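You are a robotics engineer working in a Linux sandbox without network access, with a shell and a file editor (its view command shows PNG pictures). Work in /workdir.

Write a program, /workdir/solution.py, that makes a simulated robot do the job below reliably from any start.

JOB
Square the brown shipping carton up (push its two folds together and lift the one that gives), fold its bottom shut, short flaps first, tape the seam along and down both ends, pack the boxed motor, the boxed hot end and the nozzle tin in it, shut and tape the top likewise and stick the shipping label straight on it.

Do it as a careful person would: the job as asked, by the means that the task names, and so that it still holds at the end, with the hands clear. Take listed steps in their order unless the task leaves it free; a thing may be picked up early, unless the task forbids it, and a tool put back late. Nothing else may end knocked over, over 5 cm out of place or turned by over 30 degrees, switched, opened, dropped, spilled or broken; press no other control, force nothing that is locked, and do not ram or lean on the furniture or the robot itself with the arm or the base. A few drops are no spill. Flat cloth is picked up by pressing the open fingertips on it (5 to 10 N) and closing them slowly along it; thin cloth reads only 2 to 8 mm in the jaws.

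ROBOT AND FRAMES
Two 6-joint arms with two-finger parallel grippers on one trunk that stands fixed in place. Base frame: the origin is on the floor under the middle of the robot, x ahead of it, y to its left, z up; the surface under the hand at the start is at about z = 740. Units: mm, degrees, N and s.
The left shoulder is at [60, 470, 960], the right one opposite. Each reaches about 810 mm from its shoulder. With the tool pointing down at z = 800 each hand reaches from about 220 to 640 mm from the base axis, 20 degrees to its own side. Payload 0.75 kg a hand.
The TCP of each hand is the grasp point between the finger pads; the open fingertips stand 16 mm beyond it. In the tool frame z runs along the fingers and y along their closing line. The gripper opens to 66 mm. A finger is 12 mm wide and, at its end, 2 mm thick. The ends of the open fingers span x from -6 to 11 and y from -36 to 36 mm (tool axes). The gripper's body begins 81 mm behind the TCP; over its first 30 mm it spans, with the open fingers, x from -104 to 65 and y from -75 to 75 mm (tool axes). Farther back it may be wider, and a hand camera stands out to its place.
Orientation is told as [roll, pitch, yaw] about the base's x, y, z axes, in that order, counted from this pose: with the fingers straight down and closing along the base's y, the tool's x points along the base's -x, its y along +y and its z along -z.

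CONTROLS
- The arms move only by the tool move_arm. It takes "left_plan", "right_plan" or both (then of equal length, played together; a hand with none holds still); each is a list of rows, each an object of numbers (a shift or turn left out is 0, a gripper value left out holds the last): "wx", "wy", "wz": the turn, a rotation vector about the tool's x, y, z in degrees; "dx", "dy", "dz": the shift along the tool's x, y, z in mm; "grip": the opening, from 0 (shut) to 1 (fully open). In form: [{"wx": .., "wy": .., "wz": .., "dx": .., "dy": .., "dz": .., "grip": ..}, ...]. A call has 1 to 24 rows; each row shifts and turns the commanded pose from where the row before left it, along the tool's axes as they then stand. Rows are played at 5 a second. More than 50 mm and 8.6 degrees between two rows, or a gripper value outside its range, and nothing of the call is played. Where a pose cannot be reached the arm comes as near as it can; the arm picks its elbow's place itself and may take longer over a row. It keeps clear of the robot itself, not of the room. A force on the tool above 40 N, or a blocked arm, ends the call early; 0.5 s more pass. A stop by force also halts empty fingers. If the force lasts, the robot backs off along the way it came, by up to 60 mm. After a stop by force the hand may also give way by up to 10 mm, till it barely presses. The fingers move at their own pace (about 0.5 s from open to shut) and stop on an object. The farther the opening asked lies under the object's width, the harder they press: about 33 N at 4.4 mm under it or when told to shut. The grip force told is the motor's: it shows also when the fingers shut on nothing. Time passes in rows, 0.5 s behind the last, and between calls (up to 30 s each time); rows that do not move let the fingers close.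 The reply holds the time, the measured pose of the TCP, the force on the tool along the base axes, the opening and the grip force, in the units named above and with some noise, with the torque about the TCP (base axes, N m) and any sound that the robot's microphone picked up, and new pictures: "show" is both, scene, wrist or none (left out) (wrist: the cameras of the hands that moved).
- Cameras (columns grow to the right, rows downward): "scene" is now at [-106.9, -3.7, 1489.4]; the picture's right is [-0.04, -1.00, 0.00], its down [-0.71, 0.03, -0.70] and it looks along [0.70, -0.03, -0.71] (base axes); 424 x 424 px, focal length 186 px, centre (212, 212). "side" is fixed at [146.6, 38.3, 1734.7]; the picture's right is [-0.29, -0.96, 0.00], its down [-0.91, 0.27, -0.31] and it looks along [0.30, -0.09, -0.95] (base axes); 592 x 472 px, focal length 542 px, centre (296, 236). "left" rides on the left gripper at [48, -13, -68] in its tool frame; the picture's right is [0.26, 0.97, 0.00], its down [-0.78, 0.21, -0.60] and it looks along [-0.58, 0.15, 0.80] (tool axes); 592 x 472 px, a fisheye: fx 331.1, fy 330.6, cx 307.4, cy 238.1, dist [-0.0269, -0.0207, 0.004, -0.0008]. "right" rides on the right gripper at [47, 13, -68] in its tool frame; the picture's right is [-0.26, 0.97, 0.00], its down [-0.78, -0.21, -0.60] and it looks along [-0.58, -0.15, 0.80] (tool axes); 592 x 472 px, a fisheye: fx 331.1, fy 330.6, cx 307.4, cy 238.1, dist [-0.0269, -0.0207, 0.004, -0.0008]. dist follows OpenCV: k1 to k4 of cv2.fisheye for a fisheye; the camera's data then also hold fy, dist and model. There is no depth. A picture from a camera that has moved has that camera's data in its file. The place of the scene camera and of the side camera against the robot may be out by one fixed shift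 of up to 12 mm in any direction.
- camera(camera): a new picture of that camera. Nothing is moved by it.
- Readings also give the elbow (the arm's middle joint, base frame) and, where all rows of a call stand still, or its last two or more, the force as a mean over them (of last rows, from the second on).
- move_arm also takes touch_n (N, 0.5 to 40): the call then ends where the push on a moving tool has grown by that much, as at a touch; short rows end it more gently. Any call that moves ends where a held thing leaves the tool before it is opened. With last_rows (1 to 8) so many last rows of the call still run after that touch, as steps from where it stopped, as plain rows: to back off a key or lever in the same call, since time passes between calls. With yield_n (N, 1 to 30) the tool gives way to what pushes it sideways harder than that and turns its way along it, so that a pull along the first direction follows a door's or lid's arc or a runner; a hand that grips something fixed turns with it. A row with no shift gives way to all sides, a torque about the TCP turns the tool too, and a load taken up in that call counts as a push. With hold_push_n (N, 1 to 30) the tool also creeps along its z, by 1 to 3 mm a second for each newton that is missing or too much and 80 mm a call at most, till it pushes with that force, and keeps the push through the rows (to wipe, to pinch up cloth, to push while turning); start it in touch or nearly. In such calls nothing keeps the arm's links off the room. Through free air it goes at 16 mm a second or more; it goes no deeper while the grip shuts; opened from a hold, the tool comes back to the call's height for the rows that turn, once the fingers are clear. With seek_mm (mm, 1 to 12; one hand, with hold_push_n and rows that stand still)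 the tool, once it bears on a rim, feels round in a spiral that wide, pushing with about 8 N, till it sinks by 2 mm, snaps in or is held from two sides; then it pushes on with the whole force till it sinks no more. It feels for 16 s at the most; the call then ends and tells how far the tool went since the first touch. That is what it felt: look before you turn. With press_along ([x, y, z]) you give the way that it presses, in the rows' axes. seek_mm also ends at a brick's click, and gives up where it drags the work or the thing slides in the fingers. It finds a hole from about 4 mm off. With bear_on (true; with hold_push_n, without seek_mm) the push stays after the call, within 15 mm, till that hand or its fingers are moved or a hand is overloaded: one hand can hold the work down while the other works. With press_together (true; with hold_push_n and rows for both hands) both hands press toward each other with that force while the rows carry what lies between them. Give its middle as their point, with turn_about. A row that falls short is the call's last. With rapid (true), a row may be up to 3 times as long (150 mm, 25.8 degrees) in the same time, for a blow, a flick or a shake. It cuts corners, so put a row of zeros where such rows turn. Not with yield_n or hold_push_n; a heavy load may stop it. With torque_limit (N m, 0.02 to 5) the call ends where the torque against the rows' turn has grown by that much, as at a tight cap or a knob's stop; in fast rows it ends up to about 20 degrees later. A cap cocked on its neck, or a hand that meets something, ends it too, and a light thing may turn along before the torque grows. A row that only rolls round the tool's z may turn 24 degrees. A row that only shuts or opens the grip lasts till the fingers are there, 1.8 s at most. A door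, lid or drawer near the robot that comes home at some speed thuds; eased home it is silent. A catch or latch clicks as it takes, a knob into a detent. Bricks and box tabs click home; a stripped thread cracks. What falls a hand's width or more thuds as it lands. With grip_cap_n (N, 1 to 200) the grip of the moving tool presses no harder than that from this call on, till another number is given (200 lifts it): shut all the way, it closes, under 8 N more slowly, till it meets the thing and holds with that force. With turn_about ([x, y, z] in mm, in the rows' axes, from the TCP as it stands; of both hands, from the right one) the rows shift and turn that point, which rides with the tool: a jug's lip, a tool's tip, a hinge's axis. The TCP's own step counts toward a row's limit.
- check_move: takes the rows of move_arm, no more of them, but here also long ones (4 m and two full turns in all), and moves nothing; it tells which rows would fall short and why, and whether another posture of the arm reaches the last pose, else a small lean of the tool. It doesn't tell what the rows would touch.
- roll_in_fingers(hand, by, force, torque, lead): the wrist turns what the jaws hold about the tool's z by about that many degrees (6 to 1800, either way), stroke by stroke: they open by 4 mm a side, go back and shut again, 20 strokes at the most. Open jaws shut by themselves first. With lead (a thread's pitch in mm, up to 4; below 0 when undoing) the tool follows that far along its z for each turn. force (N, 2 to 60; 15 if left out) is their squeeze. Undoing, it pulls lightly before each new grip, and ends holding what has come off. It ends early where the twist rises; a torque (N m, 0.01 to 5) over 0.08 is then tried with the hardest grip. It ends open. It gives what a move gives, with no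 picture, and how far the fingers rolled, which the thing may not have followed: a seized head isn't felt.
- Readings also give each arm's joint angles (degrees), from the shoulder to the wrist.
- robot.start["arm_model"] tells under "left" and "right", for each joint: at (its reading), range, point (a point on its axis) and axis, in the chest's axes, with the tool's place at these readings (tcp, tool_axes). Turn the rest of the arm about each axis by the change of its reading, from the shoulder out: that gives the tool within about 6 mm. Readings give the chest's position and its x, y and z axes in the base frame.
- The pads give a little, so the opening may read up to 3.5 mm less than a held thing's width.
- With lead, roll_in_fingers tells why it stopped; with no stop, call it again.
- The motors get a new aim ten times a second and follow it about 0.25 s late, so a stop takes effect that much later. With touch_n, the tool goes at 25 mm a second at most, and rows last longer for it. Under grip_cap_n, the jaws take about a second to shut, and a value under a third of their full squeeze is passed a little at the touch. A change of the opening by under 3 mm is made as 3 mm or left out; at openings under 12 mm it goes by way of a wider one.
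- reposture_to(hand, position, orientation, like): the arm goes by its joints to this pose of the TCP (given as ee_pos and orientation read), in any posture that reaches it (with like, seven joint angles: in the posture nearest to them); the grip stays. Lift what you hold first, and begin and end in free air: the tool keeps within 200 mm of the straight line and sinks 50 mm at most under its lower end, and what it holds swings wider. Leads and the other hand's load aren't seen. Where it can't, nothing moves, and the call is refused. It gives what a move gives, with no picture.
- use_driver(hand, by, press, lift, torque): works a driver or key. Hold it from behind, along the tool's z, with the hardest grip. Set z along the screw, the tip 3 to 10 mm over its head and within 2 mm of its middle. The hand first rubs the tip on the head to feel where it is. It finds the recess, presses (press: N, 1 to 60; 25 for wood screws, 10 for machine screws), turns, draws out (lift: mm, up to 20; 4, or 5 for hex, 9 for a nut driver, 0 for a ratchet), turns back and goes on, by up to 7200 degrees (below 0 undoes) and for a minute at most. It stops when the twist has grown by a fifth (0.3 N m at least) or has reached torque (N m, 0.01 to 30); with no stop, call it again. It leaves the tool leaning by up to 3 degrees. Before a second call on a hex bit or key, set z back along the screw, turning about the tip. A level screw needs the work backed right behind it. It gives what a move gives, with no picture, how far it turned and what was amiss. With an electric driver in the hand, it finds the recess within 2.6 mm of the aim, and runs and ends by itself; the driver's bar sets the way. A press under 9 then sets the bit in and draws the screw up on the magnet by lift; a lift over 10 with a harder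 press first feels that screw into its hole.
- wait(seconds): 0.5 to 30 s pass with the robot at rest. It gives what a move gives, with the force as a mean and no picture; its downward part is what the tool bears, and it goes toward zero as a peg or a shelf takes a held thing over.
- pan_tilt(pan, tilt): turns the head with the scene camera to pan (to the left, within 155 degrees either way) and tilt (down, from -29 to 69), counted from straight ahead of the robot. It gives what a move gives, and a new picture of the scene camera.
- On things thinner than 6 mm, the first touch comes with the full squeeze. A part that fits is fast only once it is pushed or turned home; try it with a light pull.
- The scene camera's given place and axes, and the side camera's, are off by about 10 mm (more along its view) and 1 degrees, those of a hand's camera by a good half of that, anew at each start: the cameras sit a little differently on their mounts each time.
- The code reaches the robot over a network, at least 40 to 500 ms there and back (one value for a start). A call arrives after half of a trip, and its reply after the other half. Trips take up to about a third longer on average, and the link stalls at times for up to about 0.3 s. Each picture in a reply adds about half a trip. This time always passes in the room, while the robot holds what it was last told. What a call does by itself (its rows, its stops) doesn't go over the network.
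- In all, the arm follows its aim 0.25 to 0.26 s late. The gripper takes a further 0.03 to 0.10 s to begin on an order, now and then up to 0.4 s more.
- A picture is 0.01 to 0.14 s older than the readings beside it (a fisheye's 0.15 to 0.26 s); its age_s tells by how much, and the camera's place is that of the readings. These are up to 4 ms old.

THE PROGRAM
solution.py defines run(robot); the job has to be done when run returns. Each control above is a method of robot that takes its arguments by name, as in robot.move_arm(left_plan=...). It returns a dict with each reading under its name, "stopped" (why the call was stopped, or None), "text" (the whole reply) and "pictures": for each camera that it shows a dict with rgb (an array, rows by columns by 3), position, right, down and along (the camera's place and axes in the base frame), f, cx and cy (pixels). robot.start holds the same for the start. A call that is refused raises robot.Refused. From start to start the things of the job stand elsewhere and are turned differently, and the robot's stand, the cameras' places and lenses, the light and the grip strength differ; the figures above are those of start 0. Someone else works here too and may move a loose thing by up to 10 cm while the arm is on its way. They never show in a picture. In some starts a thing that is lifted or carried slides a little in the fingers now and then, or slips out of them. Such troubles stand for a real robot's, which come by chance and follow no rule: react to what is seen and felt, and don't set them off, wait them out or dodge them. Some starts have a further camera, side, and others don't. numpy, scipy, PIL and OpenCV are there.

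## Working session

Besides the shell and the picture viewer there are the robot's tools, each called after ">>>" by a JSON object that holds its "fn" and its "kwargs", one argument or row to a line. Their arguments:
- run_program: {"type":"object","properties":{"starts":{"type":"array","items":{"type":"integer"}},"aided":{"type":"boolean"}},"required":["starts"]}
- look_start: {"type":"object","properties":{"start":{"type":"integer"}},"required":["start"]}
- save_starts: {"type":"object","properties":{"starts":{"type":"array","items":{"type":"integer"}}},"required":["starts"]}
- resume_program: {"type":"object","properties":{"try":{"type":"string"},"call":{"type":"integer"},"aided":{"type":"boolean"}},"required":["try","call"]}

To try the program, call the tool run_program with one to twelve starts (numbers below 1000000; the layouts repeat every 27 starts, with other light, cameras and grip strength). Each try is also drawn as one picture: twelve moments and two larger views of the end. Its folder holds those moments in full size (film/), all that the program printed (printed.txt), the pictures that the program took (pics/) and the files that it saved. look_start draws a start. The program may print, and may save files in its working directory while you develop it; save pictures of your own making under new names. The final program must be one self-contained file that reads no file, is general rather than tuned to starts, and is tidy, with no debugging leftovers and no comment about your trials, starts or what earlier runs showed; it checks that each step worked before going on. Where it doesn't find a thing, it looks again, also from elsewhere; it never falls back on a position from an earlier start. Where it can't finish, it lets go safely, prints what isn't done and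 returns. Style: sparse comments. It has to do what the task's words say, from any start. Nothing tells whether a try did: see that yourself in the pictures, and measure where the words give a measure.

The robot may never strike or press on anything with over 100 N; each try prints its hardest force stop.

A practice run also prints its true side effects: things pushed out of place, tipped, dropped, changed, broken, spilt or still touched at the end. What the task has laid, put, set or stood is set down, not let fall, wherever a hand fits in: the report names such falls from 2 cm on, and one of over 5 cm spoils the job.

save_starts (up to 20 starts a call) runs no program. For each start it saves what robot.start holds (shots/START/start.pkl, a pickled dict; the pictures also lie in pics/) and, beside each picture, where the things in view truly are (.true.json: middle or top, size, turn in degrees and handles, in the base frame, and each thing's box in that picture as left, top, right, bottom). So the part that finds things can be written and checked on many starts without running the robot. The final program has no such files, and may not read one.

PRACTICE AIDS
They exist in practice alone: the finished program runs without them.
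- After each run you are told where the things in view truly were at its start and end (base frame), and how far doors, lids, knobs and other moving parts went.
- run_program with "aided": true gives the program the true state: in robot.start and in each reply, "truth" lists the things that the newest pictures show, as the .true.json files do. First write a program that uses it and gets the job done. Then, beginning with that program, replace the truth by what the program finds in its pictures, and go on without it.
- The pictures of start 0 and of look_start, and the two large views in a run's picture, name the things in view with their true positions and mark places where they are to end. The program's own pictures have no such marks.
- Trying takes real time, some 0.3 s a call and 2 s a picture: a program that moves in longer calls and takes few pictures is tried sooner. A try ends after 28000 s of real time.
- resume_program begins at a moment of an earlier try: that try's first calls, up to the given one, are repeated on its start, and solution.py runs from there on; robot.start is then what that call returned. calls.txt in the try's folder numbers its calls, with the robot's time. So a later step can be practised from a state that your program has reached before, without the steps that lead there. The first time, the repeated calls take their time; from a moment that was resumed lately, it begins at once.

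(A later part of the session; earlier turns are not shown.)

```bash
cd /workdir && wc -l src/*.py && cat src/job.py
```

```text
   45 src/base0.py
  128 src/bot1.py
  107 src/calib.py
   44 src/cam.py
  121 src/devrig.py
   14 src/exp.py
   14 src/exp_all.py
   23 src/exp_flip.py
   21 src/exp_fold.py
   23 src/exp_gun.py
   14 src/exp_label.py
   22 src/exp_long.py
   63 src/exp_old1.py
   24 src/exp_sq.py
   25 src/exp_stand.py
  465 src/job.py
  128 src/kin.py
  183 src/rig.py
  233 src/see.py
 1697 total


# ---------------------------------------------------------------- the job

FLAT, STRAIGHT, SLANTED = Place(A(520, 15, BENCH), -90), Place(A(395, 15, BENCH), -90), Place(A(403, -40, BENCH), -45)
TAPING = Place(A(395, -44, BENCH), -36)
GOODS = (Good('boxed motor', (72, 50, 42), (-0.3, 1, 0.3), 0, 14, -16),
         Good('boxed hot end', (96, 48, 30), (-0.5, 0, 0.5), 8, 16, 16),
         Good('nozzle tin', (53, 53, 24), (1, -0.7, -0.3), -68, -21, 0))
SKEW, FLAP = (80, 100), (-40, 110)
PIVOT = A(3, 0, 10)


def blade(c, s, turn, depth, z, tilt=57, width=66):
    """The pose with the lower fingertip at depth past the near edge of the lying carton."""
    R = aim(c.yaw + 90 + turn, tilt, -90)
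    return Pose(c.at(s, depth - 126, z) - R @ A(2.5, width / 2 + 3, 16), R)


def between(a, b, t):
    return Place(a.p + (b.p - a.p) * t, a.yaw + wrap(b.yaw - a.yaw) * t)


class Job(Rig):
    def __init__(self, robot):
        super().__init__(robot)
        self.carton, self.model = Place(A(440, 0, BENCH), -88, (2,)), lying
        self.gun, self.reach, self.droop = Place(A(380, -295, BENCH), 0), None, None

    def both(self, pose, *steps, **options):
        return self.go(**{h: [pose(h, *step) for step in steps] for h in HANDS}, **options)

    def find(self, what, hands, target, far, tilt, fit, least):
        """Looks at the target, again from elsewhere if need be, until the fit is good."""
        for k, aside in enumerate((0 * X, A(30, 50, 30), A(-20, -50, 40))):
            self.go(**{h: vantage(h, target + aside, far, tilt) for h in hands}, swing=True, rest=2, grip=1)
            self.take_command(*hands)
            found = fit([self.look(camera) for camera in (*hands, 'scene')], k)
            if found.match > least:
                return found
        raise Trouble(f'the {what} was not found')

    def watch(self, *hinges, rise=0):
        middle = np.clip(self.carton.p, A(390, -40, 0), A(470, 40, 0)) + (750 if self.model is lying else 850) * Z
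        self.carton = self.find('carton', HANDS, middle, 390, 20, lambda views, k: locate(
            views, self.model, self.carton, 120 + 30 * k, 28 + 20 * k, hinges, rise), 0.25)

    def watch_standing(self):
        self.watch(SKEW, FLAP, FLAP, FLAP, FLAP)

    def repeat(self, step, done, tries=3):
        for _ in range(tries):
            if done():
                return
            step()
        if not done():
            raise Trouble(step.__name__.replace('_', ' ') + ' did not work')

    def seize(self, hand, thing, shape, grasp, width, force):
        """Comes down on the thing, following it if it has moved, and checks that it sits rightly in the jaws."""
        def look_closely():
            found = locate([self.look(hand)], shape, thing, 42, 12 * (len(shape().blocks) > 0), rise=1)
            if found.match < 0.3:
                raise Trouble('a thing was no longer where it had been seen')
            return found

        self.move(hand, grasp(thing) + 120 * Z, swing=True, grip=min(1, (width + 26) / 66))
        for _ in range(4):
            self.move(hand, grasp(thing) + 42 * Z)
            self.settle(hand)
            before, thing = thing, look_closely()
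            if thing.near(before, 5, 4):
                break
        self.move(hand, grasp(thing), speed=10)
        self.grip(hand, 0, grip_cap_n=force)
        if abs(self.width(hand) - width) > 4.5 or not look_closely().near(thing, 9, 8):
            raise Trouble('a thing was not gripped well')
        return thing

    @property
    def top(self):
        return 179.0 if self.model is upside_down else 105.0

    # ------------------------------------------------------------ squaring up

    def level(self):
        self.watch(rise=1)
        self.shift = (BENCH - self.carton.p[2]) * Z
        self.carton = self.carton._replace(p=self.carton.p + self.shift)

    def slide_flat(self):
        def press(hand, c, z, force=0):
            s, height = (-160, 8) if hand == 'left' else (105, 12)
            return self.pressing(hand, tip(c.at(s, -20, height + z), aim(-40 * SIDE[hand], 10)), -force * Z)

        c = self.carton
        self.both(press, (c, 80), swing=True, grip=0)
        self.both(press, (c, 12))
        self.both(press, (c, 0, 8), speed=8)
        self.both(press, (between(c, FLAT, 0.5), 0, 8), (FLAT, 0, 8), speed=14)
        self.both(press, (FLAT, 90))
        self.carton = FLAT._replace(angles=c.angles)
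        self.watch()

    def take_back_flap(self):
        """The left hand holds the carton down while the right works a finger under the top flap and pinches it."""
        def edge(s, depth, z, *more):
            return blade(c, s, 15, depth, z + floor, *more)

        c, floor = self.carton, 0
        hold = tip(c.at(-55, -20, 12), aim(-45, 10))
        self.go(left=hold + 80 * Z, right=edge(90, -18, 70, 45), swing=True, grip=1)
        self.go(left=hold + 12 * Z, right=edge(90, -18, 8))
        self.settle(*HANDS)
        self.touch_down('right')
        floor = self.pose('right').p[2] + self.pose('right').R[2] @ A(2.5, 36, 16) - BENCH
        self.go(left=self.pressing('left', hold, -12 * Z), right=edge(90, -12, 2), speed=6)
        self.settle('right', within=1.2)
        self.move('right', edge(90, 8, 1.5), edge(90, 11, 9), edge(90, 13, 18, 66), speed=5)
        self.move('right', *[edge(125 if k % 2 else 80, 19 + 7 * k, 19, 68) for k in range(4)], speed=12)
        self.move('right', edge(120, 44, 28, 61, 3), grip=0, speed=8, rest=3)
        self.move('left', hold + 90 * Z)
        if not 1.2 < self.width('right') < 5:
            raise Trouble('the flap was not caught')

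    def open_tube(self):
        """Pushes the left fold toward the right one while that side is lifted, and stands the tube up."""
        def pin(a, depth, z, *more):
            return blade(c, 138 - 150 * cos(a), -25, depth, z, *more)

        def push(a, force=4, gap=0):
            way, out = c.along * cos(a) + Z * sin(a), Z * cos(a) - c.along * sin(a)
            point = c.at(-35 - 150 * cos(a), -12, CARD) + 35 * way + (CARD + gap) * out
            return self.pressing('left', tip(point, aim(c.yaw, 14 + 0.42 * a, -90)), -force * out)

        def lift(a):
            return blade(c, 120, 15, 44, 3 + 150 * sin(a), min(90, 60 + 0.8 * a), 3)

        c = self.carton
        self.take_back_flap()
        self.move('left', pin(0, -30, 110, 45), swing=True)
        self.move('left', pin(0, -20, 22), speed=20)
        self.move('left', pin(0, 20, 20), pin(0, 22, -5), speed=8)
        self.go(left=[pin(a, 22, -5) for a in (20, 35)], right=[lift(a) for a in (20, 35)], speed=12)
        self.move('left', pin(30, 15, 18), pin(10, -30, 25), pin(0, -40, 110, 45) - 80 * c.along, speed=20)
        self.move('left', push(30, 0, 110), swing=True, grip=0)
        self.move('left', push(30, 0, 40))
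        angles = range(40, 91, 10)
        self.go(left=[push(a) for a in angles], right=[lift(a) for a in angles], speed=12)
        if norm(self.pose('left').p - push(90, 0).p) > 25:
            raise Trouble('the carton did not open')
        self.move('left', push(70, 0), push(45, 0), push(30, 0, 40), push(20, 0, 150), speed=20)
        self.park('left')
        start, end = self.aimed('right'), A(425, -100, BENCH + 249)
        path = []
        for k in (0, 15, 30, 45, 60, 75, 90):
            p = start.p + (end - start.p) * k / 90
            path.append(Pose(A(*p[:2], BENCH + 25 + 249 * sin(k) + 150 * cos(k)), rot(c.along, -k) @ start.R))
        self.move('right', *path, speed=20)
        down = Pose(end, path[-1].R)
        self.move('right', down - 6 * Z, speed=8)
        self.grip('right', 0.5)
        self.move('right', down.about(end, rot(heading(-45), 15)) + 45 * Z, speed=15)
        self.move('right', self.aimed('right') + A(-50, -70, 30))
        self.model = upside_down
        self.carton = Place(A(*end[:2], BENCH) - 45 * c.along - 75 * heading(c.yaw + 50), c.yaw, (50, 0, 0, 0, 0))
        self.watch((25, 100))

    def push_folds_together(self):
        """Holds the long flaps next to the two folds and pushes them on past square, since the card springs back."""
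        def pinch(hand, c, skew, force=0, rise=0):
            arm = -SIDE[hand] * (72 * c.along + 76.5 * heading(c.yaw + skew))
            pose = Pose(c.p + arm + (241 + rise) * Z, aim(c.yaw + 90 - 90 * SIDE[hand], 43))
            return self.pressing(hand, pose, -force * unit(arm))

        c, skew = self.carton, self.carton.angles[0]
        self.both(pinch, (c, skew, 0, 60), swing=True, grip=0.42)
        self.settle(*HANDS, within=3)
        self.both(pinch, (c, skew), speed=15)
        self.both(pinch, (c, skew), grip=0, rest=2)
        self.both(pinch, *[(STRAIGHT, a, a / 24) for a in np.linspace(skew + 25, 137, 5)], speed=14, rest=2)
        self.both(pinch, (STRAIGHT, 110, 2), (STRAIGHT, 82), speed=16)
        self.both(pinch, (STRAIGHT, 82), grip=0.5, rest=1)
        self.both(pinch, (STRAIGHT, 82, 0, 60))
        self.carton = STRAIGHT._replace(angles=(80, *c.angles[1:]))
        self.watch((25, 105))

    def turn_to(self, goal):
        def astride(hand, c, gap=0, force=0, rise=0):
            """Open fingers on either side of an upright edge."""
            k, askew = SIDE[hand], np.clip(-45 - c.yaw, -20, 20)
            inward = k * heading(c.yaw - 40)
            point = c.at(k * (23 * cos(45 + askew) - 113.5), k * (78.5 - 23 * sin(45 + askew)), self.top - 30 + rise)
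            pose = tip(point - (3 + gap) * inward, aim(c.yaw + askew + 45 - 90 * k, 30))
            return self.pressing(hand, pose, force * inward, point)

        def turn_carton():
            c = self.carton
            self.both(astride, (c, 45, 0, 110), swing=True, grip=0.7)
            self.both(astride, (c, 45))
            self.both(astride, *[(between(c, goal, t), 0, 1.5) for t in np.linspace(0, 1, 5)], speed=14)
            self.both(astride, (goal, 45), speed=20)
            self.both(astride, (goal, 45, 0, 110))
            self.carton = goal._replace(angles=c.angles)
            self.watch_standing()

        self.repeat(turn_carton, lambda: self.carton.near(goal, 16, 4.5))

    # ------------------------------------------------------------ folding

    def bend_in(self, hinge, out, lean, force, start):
        """Bends two opposite flaps in at once, each with the pad of the outer finger."""
        def with_pad(hand, f, push=0, rise=0):
            face, R = out[hand] * cos(f) + Z * sin(f), rot(np.cross(Z, out[hand]), 25) @ lean[hand]
            point = hinge[hand] + 58 * (Z * cos(f) - out[hand] * sin(f)) + CARD * face + rise * Z
            return self.pressing(hand, tip(point - 15 * np.sign(out[hand] @ R[:, 1]) * R[:, 1], R), -push * face)

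        self.both(with_pad, (start, 0, 75), swing=True, grip=0.45)
        self.both(with_pad, (start, 0, 30))
        self.settle(*HANDS, within=3)
        self.both(with_pad, (start,), *[(f, min(force, (f - start / 2) / 5)) for f in np.linspace(start / 2, 90, 7)], speed=9, rest=1)
        self.both(with_pad, (65,), (40,), (40, 0, 60), speed=20)

    def fold_short_flaps(self):
        """Folds them so far in that they spring back no higher than about level."""
        def with_tip(hand, f, rise=0):
            R = rot(c.across, -SIDE[hand] * max(0, 150 - f) / 4) @ aim(c.yaw + 90, 15)
            return tip(hinge[hand] + 15 * c.across + 42 * (Z * cos(f) - out[hand] * sin(f)) + rise * Z, R)

        c = self.carton
        out = {h: -SIDE[h] * c.along for h in HANDS}
        hinge = {h: c.at(-110 * SIDE[h], 0.8 * (c.angles[0] - 90) * SIDE[h], self.top - 7) for h in HANDS}
        if min(c.angles[2::2]) < 35:
            self.bend_in(hinge, out, {h: aim(c.yaw + 90, 10) for h in HANDS}, 5, -10)
        self.both(with_tip, (55, 80), swing=True, grip=0)
        self.both(with_tip, (55, 15))
        self.settle(*HANDS, within=3)
        self.both(with_tip, *[(f, -5) for f in (70, 85, 100, 115, 130)], (150,), (170,), speed=8, rest=2)
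        self.both(with_tip, (150,), (120,), (90,), (55, 20), (55, 85), speed=25)
        self.carton = c._replace(angles=(90, c.angles[1], 92, c.angles[3], 92))
        self.watch((40, 120), FLAP, FLAP, FLAP, FLAP)

    def fold_long_flaps(self):
        self.turn_to(SLANTED)
        c = self.carton
        self.bend_in({h: c.at(-11 * SIDE[h], 75 * SIDE[h], self.top - CARD) for h in HANDS}, {h: SIDE[h] * c.across for h in HANDS},
                     {h: aim(c.yaw + 90 - 90 * SIDE[h], 30) for h in HANDS}, 9, 1.4 * min(0, np.mean(c.angles[1::2])) - 10)
        self.carton = c._replace(angles=(c.angles[0], 50, c.angles[2], 50, c.angles[4]))
        self.watch_standing()

    def fold_shut(self):
        self.repeat(self.fold_short_flaps, lambda: min(self.carton.angles[2::2]) > 79)
        self.repeat(self.fold_long_flaps, lambda: min(self.carton.angles[1::2]) > 40)
        self.turn_to(TAPING)

    # ------------------------------------------------------------ taping

    def take_gun(self):
        def grasp(at):
            R = aim(at.yaw, 40, 180)
            return Pose(at.at(*HANDLE) + 11 * R[:, 2], R)

        self.gun = self.find('tape gun', ['right'], self.gun.at(95, 0, 50), 300, 0,
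                             lambda views, k: locate(views, gun_shape, self.gun, 120, 30 + 70 * k), 0.33)
        self.gun = self.seize('right', self.gun, gun_shape, grasp, 22, 200)
        take = grasp(self.gun)
        self.reach, self.droop = (self.gun.at(*ROLLER) - take.p - take.R @ PIVOT) @ rot(Z, self.gun.yaw), 44
        self.move('right', take + 40 * Z, speed=8)
        self.move('right', take + 280 * Z, speed=20)
        return take

    def roller(self, point, way, lean, forward=0, down=0):
        """The right hand's pose with the gun's roller at the point, headed that way and pressing with these forces."""
        G = frame(np.cross(Z, way), way * sin(lean) - Z * cos(lean))
        R = G @ aim(0, self.droop, 180)
        return self.pressing('right', Pose(point - G @ self.reach - R @ PIVOT, R), forward * way - down * Z, point)

    def seat_gun(self):
        """Stands the gun on its roller and turns the fingers on the handle to the angle that reaches the whole seam."""
        point, way = self.gun.at(100, 10, BOARD + 12), heading(110)
        self.move('right', self.roller(point + 170 * Z, way, -10), swing=True, speed=25)
        self.move('right', self.roller(point + 20 * Z, way, -10), speed=25)
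        for self.droop in (self.droop, 34):
            self.move('right', self.roller(point, way, -10, 0, 12), speed=8)
        self.move('right', self.roller(point + 220 * Z, way, -10), speed=25)
        self.gauge_gun()

    def gauge_gun(self):
        """Sees how the gun has settled in the fingers."""
        self.move('right', self.roller(self.carton.at(165, 0, self.top + 40), -self.carton.along, 0), swing=True, speed=25)
        p, R = self.pose('right')
        pivot, G = p + R @ PIVOT, R @ aim(0, self.droop, 180).T
        self.move('left', vantage('left', pivot + 90 * G[:, 0], 320, 52), swing=True, grip=1, rest=2)
        W = G @ rot(X, 90)
        views = [View(v.pic, (v.p - pivot) @ W, W.T @ v.R, v.mask) for v in map(self.look, ('left', 'right', 'scene'))]
        found = locate(views, held_gun_shape, Place((self.reach + HANDLE - ROLLER) @ rot(X, 90), 0), 21, 25, rise=1)
        self.reach, self.droop = found.p @ rot(Z, found.yaw) @ rot(X, -90) + ROLLER - HANDLE, self.droop - found.yaw

    def run_tape(self):
        c, end = self.carton, 110 + CARD + 12

        def roll(*steps, speed=8):
            self.move('right', *[self.roller(c.at(-s, 0, self.top + z), -c.along, *more) for s, z, *more in steps], speed=speed)

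        def hold(s, t, turn, tilt, rise, force=0):
            return self.pressing('left', tip(c.at(s, t, self.top + rise), aim(c.yaw + turn, tilt)), -force * Z)

        astride, beside = (-50, 0, 0, 35), (0, 58, -55, 55)
        self.move('left', hold(*astride, 100), swing=True, grip=0.85)
        self.move('left', hold(*astride, 60))
        self.settle('left')
        self.move('left', hold(*astride, 20, 10), hold(*astride, 0, 17), speed=6)
        roll((-end - 35, 0, 0), (-end - 25, -52, 8), speed=15)
        self.settle('right')
        roll((-end, -52, 8, 5.5), (-end, 0, 8, 5.5), (-end + 4, 24, 4, 3), speed=6)
        roll((-103, 12, 0, 0, 10), (-55, 12, -8, 0, 14))
        self.move('left', hold(*astride, 30), hold(*beside, 30), grip=0.3, speed=20)
        self.move('left', hold(*beside, 0, 15), speed=10)
        roll((100, 12, -15, 0, 12), (110, 12, -45, 0, 6), (end + 12, 10, -55, 0, 4), (end + 8, -4, -55))
        roll((end, 0, -55, -5.5), (end, -45, -55, -5.5), (end + 30, -45, -45), speed=6)
        roll((end + 45, -40, -10), (end + 45, 40, 0), speed=15)
        self.move('left', hold(*beside, 70))
        self.park('left')
        roll((-100, 50, 0), speed=25)

    def put_gun_back(self, take):
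        self.move('right', take + 250 * Z, swing=True, speed=25)
        self.move('right', take + 45 * Z, speed=25)
        self.move('right', take + Z, speed=6)
        self.grip('right', 0.72)
        self.move('right', take + 130 * Z, speed=25)

    # ------------------------------------------------------------ turning over

    def lay_down(self):
        """Takes the carton between both hands by its ends and lays it on its side."""
        def squeeze(hand, c, z, turn, gap=0, force=0):
            point = c.at(-SIDE[hand] * (114 + gap), 0, z)
            pose = tip(point, rot(c.along, -turn) @ aim(c.yaw + 90 - 90 * SIDE[hand], 83))
            return self.pressing(hand, pose, SIDE[hand] * force * c.along, point)

        self.turn_to(STRAIGHT)
        c, end = Place(self.carton.at(0, -30), self.carton.yaw), Place(STRAIGHT.at(0, 85), -90)
        self.both(squeeze, (c, 260, 0, 30), swing=True, grip=1)
        self.grip('right', 0)
        self.both(squeeze, (c, 120, 0, 20))
        self.both(squeeze, (c, 120, 0, 0, 6), (c, 150, 0, 0, 6), speed=12)
        self.both(squeeze, *[(between(c, end, a / 90), 150 - a / 8 + 25 * sin(2 * a), a, 0, 6) for a in (25, 45, 65, 90)], speed=20)
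        self.both(squeeze, (end, 101, 90, 0, 6), (end, 104, 90, 20), speed=10)
        self.both(squeeze, (end, 240, 60, 35))
        self.model, self.carton = on_side, end._replace(angles=(90,))
        self.watch(SKEW)

    def stand_upright(self):
        c = self.carton
        take = Pose(c.at(45, -113, 155), aim(c.yaw + 118, 88, -90))
        ready = take - 60 * take.R[:, 2]
        self.park('left')
        self.move('right', ready + 110 * Z, swing=True, grip=0.6)
        self.move('right', ready)
        self.settle('right')
        self.move('right', take, speed=12)
        self.grip('right', 0)
        end = STRAIGHT.at(45, 76.5, 166)
        path = [Pose(take.p + (end - take.p) * a / 90 + (25 + 55 * sin(2 * a)) * Z,
                     rot(Z, (STRAIGHT.yaw - c.yaw) * a / 90) @ rot(c.along, -a) @ take.R) for a in (0, 25, 45, 65, 90)]
        self.move('right', *path, speed=15)
        self.move('right', path[-1] - 29 * Z, speed=8)
        self.grip('right', 0.5)
        self.move('right', path[-1] + 50 * Z, speed=20)
        self.model, self.carton = upright, STRAIGHT._replace(angles=(90, 0, 0, 0, 0))
        self.watch_standing()

    # ------------------------------------------------------------ packing

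    def spread_long_flaps(self):
        """Bends them outward, for the hand is as wide as the carton."""
        def within(hand, f, force=0, rise=0):
            out = -SIDE[hand] * c.across
            way, face = Z * cos(f) + out * sin(f), out * cos(f) - Z * sin(f)
            point = c.at(0, 0, self.top - 2 + rise) + 77 * out + 55 * way - 5 * face
            return self.pressing(hand, tip(point, aim(c.yaw + 90 - 90 * SIDE[hand] - 15, 40)), force * face)

        c = self.carton
        self.both(within, (-25, 0, 60), swing=True, grip=0)
        self.settle(*HANDS, within=4)
        self.both(within, (-25,), *[(f, f / 7) for f in (0, 20, 40, 55)], speed=12, rest=2)
        self.both(within, (45,), (10,), (-10, 0, 60), speed=20)
        self.watch_standing()

    def pack(self, good):
        def grasp(at):
            return Pose(at.at(0, 0, low), aim(wrap(at.yaw + 70, 180) - 70, good.lean))

        board, (_, width, height) = A(420, 330, BENCH + BOARD), good.size
        c, low = self.carton, max(height - 6, 28)
        above = Pose(c.at(good.spot / 2, 0, 212 + low), aim(c.yaw, 10))
        put = Pose(c.at(good.spot, 2.1 * good.roll, 10 + low * cos(good.roll) + width / 2 * abs(sin(good.roll))),
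                   rot(c.along, good.roll) @ aim(c.yaw, good.lean))
        found = self.find(good.name, ['left'], board + 25 * Z, 310, 0, lambda views, k: spot_good(views[:1], good, board + 25 * X, 180), 0.4)
        take = grasp(self.seize('left', found, good.shape, grasp, width, 16))
        self.move('left', take + 30 * Z, speed=10)
        self.move('left', take + 205 * Z, above)
        self.move('left', put + 75 * Z, speed=20)
        self.settle('left')
        self.move('left', put, speed=9, rest=1)
        self.grip('left', (width + 9) / 66, grip_cap_n=200)
        self.move('left', put + 100 * Z, speed=12)
        self.move('left', above)
        self.watch_standing()

    # ------------------------------------------------------------ labelling

    def take_label(self):
        feeder = Place(A(410, -425, BENCH + 89), 0)
        label = self.find('label', ['right'], feeder.p, 230, 0, lambda views, k: locate(views[:1], label_shape, feeder, 120, 40), 0.45)
        take = Pose(label.at(-53, -30, 1), aim(label.yaw + 55, 80, 90))
        ready = take - 60 * take.R[:, 2]
        self.move('right', ready + 100 * Z, swing=True, grip=0.35)
        self.move('right', ready)
        self.move('right', take, speed=10)
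        self.settle('right')
        self.grip('right', 0)
        self.move('right', take - 15 * label.along + 5 * Z, take - 25 * label.along + 50 * Z, speed=7)
        goal = Place(self.carton.at(0, -28, self.top), self.carton.yaw)
        put = take.about(label.p, rot(Z, goal.yaw - label.yaw)) + (goal.at(-10, 0, 12) - label.p)
        self.move('right', take + 150 * Z, put + 70 * Z, swing=True, speed=25)
        self.move('right', put, speed=7)
        return goal

    def see_label(self, goal):
        return self.find('label', ['left'], goal.p, 290, 20, lambda views, k: locate(views, label_shape, goal, 60, 30), 0.35)

    def stick_label(self):
        goal = self.take_label()
        for _ in range(4):
            label = self.see_label(goal)
            if label.near(goal, 5, 1.5):
                break
            self.move('right', self.aimed('right').about(label.p, rot(Z, goal.yaw - label.yaw)) + (goal.p - label.p), speed=6, rest=1)

        def dab(s):
            pose = tip(label.at(s, 0), aim(label.yaw - 15, 42))
            self.move('left', pose + 50 * Z, swing=True, grip=0.6)
            self.move('left', pose + 10 * Z, self.pressing('left', pose, -10 * Z), speed=8)

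        dab(25)
        clear = self.aimed('right') + 4 * Z
        self.move('right', clear, grip=0.12, rest=3)
        self.move('right', clear - 50 * clear.R[:, 2], speed=8)
        self.move('right', self.aimed('right') + 100 * Z)
        self.park('right')
        self.move('left', self.aimed('left') + 50 * Z)
        dab(-35)
        self.move('left', self.aimed('left') + 80 * Z)
        return self.see_label(goal).near(goal, 15, 5)

    def tape_seam(self):
        take = self.take_gun()
        self.gauge_gun()
        self.repeat(self.seat_gun, lambda: 24 < self.droop < 41)
        self.run_tape()
        self.put_gun_back(take)
        self.carton = self.carton._replace(angles=(90,) * 5)
        self.watch(SKEW)
```

```bash
cd /workdir && cat src/rig.py src/devrig.py src/exp_all.py build.sh
```

```text
# ---------------------------------------------------------------- moving and looking

HOME = A(15, -25, 115, 0, 80, 10)
SURVEY = ((15, -25, 115, 0, 80, 10), (0, 35, 80, 70, 110, -30), (0, 15, 135, 100, 95, -65), (25, -20, 135, 80, 35, -120),
          (45, 20, 60, -30, 90, -105), (70, 5, 130, -105, 55, -135), (60, -10, 125, -105, 35, -10), (65, 10, 125, -80, 50, 100),
          (35, 25, 45, 25, 100, 35), (-5, 20, 90, 45, 50, 140), (-5, 5, 125, 100, 35, 70))
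STIFF = A(48, 265, 227, 85, 60, 7.2)
LOW, HIGH = A(-170, -100, 15, -168, -100, -169), A(170, 69, 175, 168, 124, 169)


class Trouble(Exception):
    """A step that did not work."""


def solve(hand, pose):
    q = joints_for(hand, *pose)
    return q if q is not None and (LOW < q).all() and (q < HIGH).all() else None


def lag(hand, q, way):
    """How far the joints trail their command under gravity and friction."""
    points, axes, p, R = chain(hand, q)
    lever = (axes * np.cross(p - 90 * R[:, 2] - points, -Z)).sum(1) / 1000
    return way * (A(0.15, 0.3, 0.5, 0.32, 0.25, 0.3) + A(0, 0.6, 0, 0, 0, 0) * lever) - A(0, 1.7, 0.5, 5, 6, 0) * lever


class Rig:
    def __init__(self, robot):
        self.robot, self.reply = robot, robot.start
        self.zero, self.mount, self.way, self.trim = ({h: np.zeros(6) for h in HANDS} for _ in range(4))
        self.scene_error, self.masks, self.shift = np.zeros(6), {}, np.zeros(3)
        self.sent = {h: self.reading(h) for h in HANDS}
        self.goal = {h: self.joints(h) for h in HANDS}

    def reading(self, hand):
        R = Rot.from_euler('xyz', self.reply[hand + '_orientation'], degrees=True).as_matrix() @ R0
        return Pose(A(*self.reply[hand + '_ee_pos']), R)

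    def joints(self, hand):
        return joint_reading(self.reply, hand) + self.zero[hand]

    def at(self, hand, q):
        return Pose(*chain(hand, q)[2:]) + self.shift

    def pose(self, hand):
        return self.at(hand, self.joints(hand))

    def aimed(self, hand):
        return self.at(hand, self.goal[hand])

    def force(self, hand):
        return A(*self.reply[hand + '_contact_force'])

    def width(self, hand):
        return self.reply[hand + '_gripper_width']

    def play(self, paths, grip=None, show=None, **options):
        """Sends both hands' joint paths as rows."""
        rows = {h: [] for h in paths}
        for qs in zip(*paths.values()):
            ends = {}
            for h, q in zip(paths, qs):
                self.way[h] = np.clip(self.way[h] + (q - self.goal[h]) / 0.15, -1, 1)
                self.goal[h] = q
                p, R = chain(h, q - self.zero[h] + self.trim[h] + lag(h, q, self.way[h]))[2:]
                ends[h] = p - self.sent[h].p, rotvec(self.sent[h].R.T @ R)
            n = int(max(max(norm(d) / 49, norm(w) / 8.5) for d, w in ends.values())) + 1
            for h, (d, w) in ends.items():
                for _ in range(n):
                    p, R = self.sent[h]
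                    row = dict(zip(('dx', 'dy', 'dz', 'wx', 'wy', 'wz'), map(float, np.append(d @ R, w) / n)))
                    rows[h].append(row if grip is None else dict(row, grip=float(grip)))
                    self.sent[h] = Pose(p + d / n, R @ turned(w / n))
        count = len(rows[next(iter(rows))])
        for i in range(0, count, 24):
            if show and i + 24 >= count:
                options['show'] = show
            self.reply = self.robot.move_arm(**{h + '_plan': r[i:i + 24] for h, r in rows.items()}, **options)
            if self.reply['stopped']:
                for h in paths:
                    self.sent[h], self.goal[h] = self.reading(h), self.joints(h)
                raise Trouble('an arm was ' + self.reply['stopped'])

    def go(self, speed=35, swing=False, rest=0, **options):
        """Moves the hands named left and right through a pose or a list of poses, on straight lines or by their joints."""
        routes = {h: options.pop(h) for h in HANDS if h in options}
        routes = {h: [r] if isinstance(r, Pose) else r for h, r in routes.items()}
        paths = {h: [self.goal[h]] for h in routes}
        for poses in zip(*routes.values()):
            legs = {h: self.leg(h, paths[h][-1], pose, swing) for h, pose in zip(routes, poses)}
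            n = 1
            for h, leg in legs.items():
                marks = [chain(h, leg(t))[2:] for t in np.linspace(0, 1, 5)]
                for (p0, Ra), (p1, Rb) in zip(marks, marks[1:]):
                    n = max(n, int(4 * max(norm(p1 - p0), 5.5 * norm(rotvec(Ra.T @ Rb))) / speed) + 1)
            for h, leg in legs.items():
                paths[h] += [leg(i / n) for i in range(1, n + 1)]
        if swing:
            self.trim.update({h: np.zeros(6) for h in routes})
        return self.play({h: path[1:] + path[-1:] * rest for h, path in paths.items()}, **options)

    def leg(self, hand, q0, pose, swing):
        def reach(target):
            q = solve(hand, target - self.shift)
            if q is None:
                raise Trouble(f'the {hand} hand cannot reach {target.p.round()}')
            return q

        if swing:
            q1 = reach(pose)
            return lambda t: q0 + (q1 - q0) * t
        p, R = self.at(hand, q0)
        w = rotvec(R.T @ pose.R)
        return lambda t: reach(Pose(p + (pose.p - p) * t, R @ turned(w * t))) if t else q0

    def pressing(self, hand, pose, force, point=None):
        """The pose to command so that the soft arm, held at pose, pushes with force."""
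        q = self.leg(hand, self.goal[hand], pose, True)(1)
        points, axes = chain(hand, q)[:2]
        torque = (axes * np.cross((pose.p if point is None else point) - points, force)).sum(1) / 1000
        return self.at(hand, q + np.degrees(torque / STIFF))

    def move(self, hand, *poses, **options):
        return self.go(**{hand: list(poses)}, **options)

    def settle(self, *hands, within=1.5):
        """Trims the command until the free hands are where they were sent."""
        for _ in range(3):
            off = [h for h in hands if norm(self.pose(h).p - self.aimed(h).p) > within]
            if not off:
                break
            for h in off:
                miss = self.goal[h] - self.joints(h)
                miss[np.abs(miss) < 0.12] = 0
                self.trim[h] = np.clip(self.trim[h] + miss * (miss * self.way[h] >= 0), -2, 2)
                self.way[h] = np.where(miss == 0, self.way[h], np.sign(miss))
            self.play({h: [self.goal[h]] for h in off})

    def touch_down(self, hand):
        """Lowers the hand in small steps until it bears on the bench."""
        free = np.inf
        for _ in range(9):
            self.move(hand, self.aimed(hand) - 3 * Z)
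            free = min(self.force(hand)[2], free + 1)
            if self.force(hand)[2] > free + 6:
                return
        raise Trouble('the bench was not felt')

    def grip(self, hand, opening, **options):
        return self.play({hand: [self.goal[hand]] * 3}, grip=opening, **options)

    def park(self, *hands, **options):
        return self.go(**{h: self.at(h, HOME) for h in hands}, swing=True, **options)

    def look(self, camera):
        view = View(self.robot.camera(camera=camera)['pictures'][camera])
        if camera not in HANDS:
            return View(view.pic, view.p + self.scene_error[:3] + self.shift, turned(self.scene_error[3:]) @ view.R)
        p, R = corrected(view, camera, joint_reading(self.reply, camera), self.zero[camera], self.mount[camera])
        return View(view.pic, p + self.shift, R, self.masks.get(camera))

    def take_command(self, *hands, within=4.0):
        """Restates a free hand's commanded pose, which the robot alters wherever it keeps an arm clear of itself."""
        for h in hands:
            if norm(self.pose(h).p - self.aimed(h).p) >= within:
                angles = Rot.from_matrix(self.sent[h].R @ R0).as_euler('xyz', degrees=True)
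                self.reply = self.robot.reposture_to(hand=h, position=self.sent[h].p.tolist(), orientation=angles.tolist(),
                                                     like=self.reply[h + '_joint angles'])

    def survey(self):
        """Looks at the bench from many postures and learns from that where the hands and cameras truly are."""
        shots = []
        for q in SURVEY:
            self.go(**{h: self.at(h, q) for h in HANDS}, swing=True, speed=42, rest=2, grip=1, show='wrist')
            shots += [(h, joint_reading(self.reply, h), View(self.reply['pictures'][h])) for h in HANDS]
        self.masks = {h: open_view([view.rgb for hand, _, view in shots if hand == h]) for h in HANDS}
        arms, self.scene_error, agreeing = calibrate(shots, self.look('scene'), self.masks)
        if agreeing < 500:
            raise Trouble('the cameras could not be calibrated')
        for h, (zero, mount) in arms.items():
            self.zero[h], self.mount[h], self.goal[h] = zero, mount, self.goal[h] + zero


import pickle, os
np.set_printoptions(precision=2,suppress=True,linewidth=150)
_print=print
def print(*a,**k):
    if 'dry' in os.getcwd() or (a and str(a[0])[:4] in('FAIL','cpu','Not ','The ')): _print(*[str(x)[:130] for x in a],**k)
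    with open('log.txt','a') as f: _print(*a,**k,file=f)
class Counter:
    def __init__(s, robot): s.r=robot; s.n=0; s.start=robot.start; s.Refused=robot.Refused; s.truth=robot.start.get('truth',[]); s.T={}
    def __getattr__(s, k):
        f=getattr(s.r,k)
        def g(**kw):
            r=f(**kw); s.n+=1
            if 'truth' in r: s.truth=r['truth']
            if r.get('stopped'): print('STOP',s.n,r['stopped'][:95])
            if k=='reposture_to' and s.n>2: print('  resync',s.n,kw['hand'])
            for l in r.get('text','').split('\n'):
                if k!='camera' and l.strip() and not l.startswith(('clock','left_','right_','left joints','right joints','chest','head','stopped')) and 'png' not in l: print('  TEXT',s.n,l[:170])
            return r
        return g
def freeze(v):
    if isinstance(v,dict): return {k:freeze(x) for k,x in v.items()}
    if isinstance(v,(Pose,Place)): return ('@',type(v).__name__,tuple(v))
    return ('@',v.__name__,None) if callable(v) else v
def thaw(v):
    if isinstance(v,dict): return {k:thaw(x) for k,x in v.items()}
    if isinstance(v,tuple) and len(v)==3 and isinstance(v[0],str) and v[0]=='@': return globals()[v[1]](*v[2]) if v[2] else globals()[v[1]]
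    return v
def dev(robot, cls=None):
    c=Counter(robot); b=(cls or Rig).__new__(cls or Rig)
    if RESUME:
        b.__init__(c); st=pickle.load(open(f'/workdir/runs/{RESUME[0]}/mark_{RESUME[1]}.pkl','rb')); b.__dict__.update(thaw(st)); b.robot=c; c.n=RESUME[1]
        return b
    b.__init__(c); b.take_command(*HANDS,within=0)
    f='/workdir/cal/%d_%d.pkl'%tuple(np.round(robot.start['pictures']['scene']['f']*A(10,0)+A(0,robot.start['head pan, tilt'][1]*10)))
    if os.path.exists(f):
        b.zero,b.mount,b.scene_error,b.masks=pickle.load(open(f,'rb'))
        for h in HANDS: b.goal[h]=b.goal[h]+b.zero[h]
    else:
        b.survey(); pickle.dump((b.zero,b.mount,b.scene_error,b.masks),open('cal_'+os.path.basename(f),'wb'))
    b.park(*HANDS)
    return b
def mark(b,name):
    print('MARK',name,b.robot.n)
    d={k:v for k,v in b.__dict__.items() if k!='robot'}; d['reply']={k:v for k,v in b.reply.items() if k!='pictures'}
    pickle.dump(freeze(d),open(f'mark_{b.robot.n}.pkl','wb'))
def truth(b):
    return {t['name'].replace('brown shipping carton', 'c').replace(' flap', ''): t for t in b.robot.truth}
def fmt(v,d=0): return '['+' '.join(f'{x:.{d}f}' for x in v)+']'
def rep(b,*hands):
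    for h in hands or HANDS:
        p,R=b.pose(h); a=b.aimed(h)
        print(f"#{b.robot.n} {h[0]} at{fmt(p)} e{fmt(p-a.p)}{fmt(rotvec(R@a.R.T))} F{fmt(b.reply[h+'_contact_force'])} q{fmt(b.joints(h))} w{b.width(h)}")
def carton(b):
    T = truth(b)
    known=[T[n]['now'] if n!='c back wall' else 180-T[n]['now'] for n in ('c left wall','c right wall','c back wall') if n in T]
    a=known[0] if known else 88
    P,Q,U,V=[],[],[],[]
    l,h,w=np.eye(3); s=l*cos(a)+w*sin(a); m=l*sin(a)-w*cos(a)
    for n,p,ax,e in (('front',-75*s-1.75*w,l,50.5),('back',75*s+1.75*w,-l,50.5),('left',-110*l-1.75*m,-s,47),('right',110*l+1.75*m,s,47)):
        t=T.get('c' if n=='front' else f'c {n} wall')
        if t: P.append(p); Q.append(t['centre'])
        if t and n in('left','back'): U.append(-h); V.append(t['axis'])
        for end,k in (('top',1),('bottom',-1)):
            t=T.get(f'c {n} {end}')
            if t: P.append(p+k*e*h); Q.append(t['pivot']); U.append(k*ax); V.append(t['axis'])
    if 'c inside' in T: P.append(-75*s+74.5*w-44.5*h); Q.append(T['c inside']['top'])
    P,Q=np.array(P),np.array(Q)
    R=Rot.align_vectors(np.vstack([Q-Q.mean(0),100*np.array(V)]),np.vstack([P-P.mean(0),100*np.array(U)]))[0].as_matrix()
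    return Q.mean(0)-R@P.mean(0),R[:,0],R[:,2],R[:,1],a
def st(b,tag='',*names):
    T = truth(b)
    o = ' '.join(f"{''.join(w[0] for w in n.split()[1:])}={t['now']:.0f}" for n, t in sorted(T.items()) if 'now' in t and abs(t['now'])>1.5 and 'wall' not in n)
    try:
        c,l,w,h,a=carton(b); o+=f" a={a:.0f} c{fmt(c)} l{atan2(l[1],l[0]):.0f}/{l[2]*57:.0f} hz{h[2]:.2f}"
    except Exception: o+=' ?'
    for n in names:
        if n in T: o += f" | {n[-6:]} {fmt(T[n].get('centre', T[n].get('top')))} y{T[n].get('yaw')} t{T[n].get('tilt')}"
    print(' T',tag,o)
_locate=locate; DEV=[]
def locate(views,model,guess,*a,**k):
    t=time.process_time(); f=_locate(views,model,guess,*a,**k); b=DEV[0]
    pickle.dump(([(v.pic,v.p,v.R,v.mask) for v in views],model.__name__,tuple(guess),a,k,tuple(f),b.robot.truth),open(f'loc_{b.robot.n}.pkl','wb'))
    print(f'#{b.robot.n} SEE {model.__name__[:7]} {fmt(f.p)} {f.yaw:.0f} {fmt(f.angles)} m{f.match:.2f}',end='')
    if guess.angles and b.robot.truth: st(b)
    else: print()
    return f
def trace(b,*hands):
    go=type(b).go
    def g(s,**k):
        r=go(s,**k); hs=[h for h in hands if h in k]
        if hs: rep(s,*hs)
        if 'gun' in hands and 'right' in k: gunstate(s)
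        st(s,s.robot.n); return r
    type(b).go=g
LOG=[]; _play=Rig.play
def play(s,paths,**k):
    import traceback
    who=[f.name for f in traceback.extract_stack() if f.name not in('go','both','move','play','g')][-1]
    _play(s,paths,**k)
    for h,p in paths.items(): LOG.append((who,h,s.goal[h],s.way[h],s.trim[h],s.joints(h),sum(np.array_equal(q,p[-1]) for q in p),s.force(h)))
Rig.play=play
def run(robot):
    b=dev(robot,globals().get('Job')); DEV.append(b)
    try: exp(b)
    except Exception as e:
        import traceback; print('FAIL',repr(e),[f'{f.name}:{f.lineno}' for f in traceback.extract_tb(e.__traceback__)][1:])
    finally: mark(b,'end'); pickle.dump(LOG,open('log.pkl','wb')); print('cpu',round(time.process_time()))
def snap(b,*cams):
    for c in cams or ('side',): b.robot.camera(camera=c)
def gunstate(b):
    T=truth(b); g=T.get('red tape gun')
    if not g or not g.get('handles'): return print(' gun ?')
    p,R=b.pose('right'); h=A(*g['handles'][0]); v=A(*g['centre'])-h
    G=Rot.align_vectors([unit(v),-R[:,1]],[unit(A(93.7,16.6,0)),Y],weights=[1000,1])[0].as_matrix()
    P=h+G@A(234,-33.5,0); u=v@R; o=f" gun t{atan2(u[2],u[0]):.0f} sk{atan2(u[1],np.hypot(u[0],u[2]))+10:.0f} reach{fmt((P-p-R@PIVOT)@G)} F{fmt(b.force('right'))} q3={b.joints('right')[2]:.0f}"
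    try:
        c,l,w,hh,a=carton(b); l=heading(b.carton.yaw+wrap(atan2(l[1],l[0])-b.carton.yaw,180)); o+=f" swz{fmt(np.array([-l,np.cross(Z,l),Z])@(P-c-54*Z))}"
    except Exception: pass
    print(o,end='')
def exp(b):
    b.level(); b.repeat(b.slide_flat,lambda:b.carton.near(FLAT,15,5)); mark(b,'flat')
    go=Job.go; trace(b,*HANDS); b.open_tube(); Job.go=go; mark(b,'stood')
    b.repeat(b.push_folds_together,lambda:b.carton.angles[0]>72,2); mark(b,'square')
    b.fold_shut(); mark(b,'shut')
    b.tape_seam(); mark(b,'taped')
    b.lay_down(); mark(b,'lying')
    b.stand_upright(); mark(b,'upright')
    b.spread_long_flaps()
    for g in GOODS: b.pack(g); st(b,'',g.name)
    mark(b,'packed')
    b.fold_shut(); mark(b,'shut')
    b.tape_seam(); mark(b,'taped')
    print(b.stick_label())
cd /workdir; for f in runs/*/cal_*.pkl; do [ -f $f ] && cp -n $f cal/$(basename $f | cut -c5-); done
(cat src/kin.py src/cam.py src/calib.py src/rig.py; [ -f src/see.py ] && cat src/see.py; [ -f src/job.py ] && cat src/job.py; echo "RESUME=${1:-None}"; cat src/devrig.py src/exp.py) > solution.py; python3 -m py_compile solution.py
```

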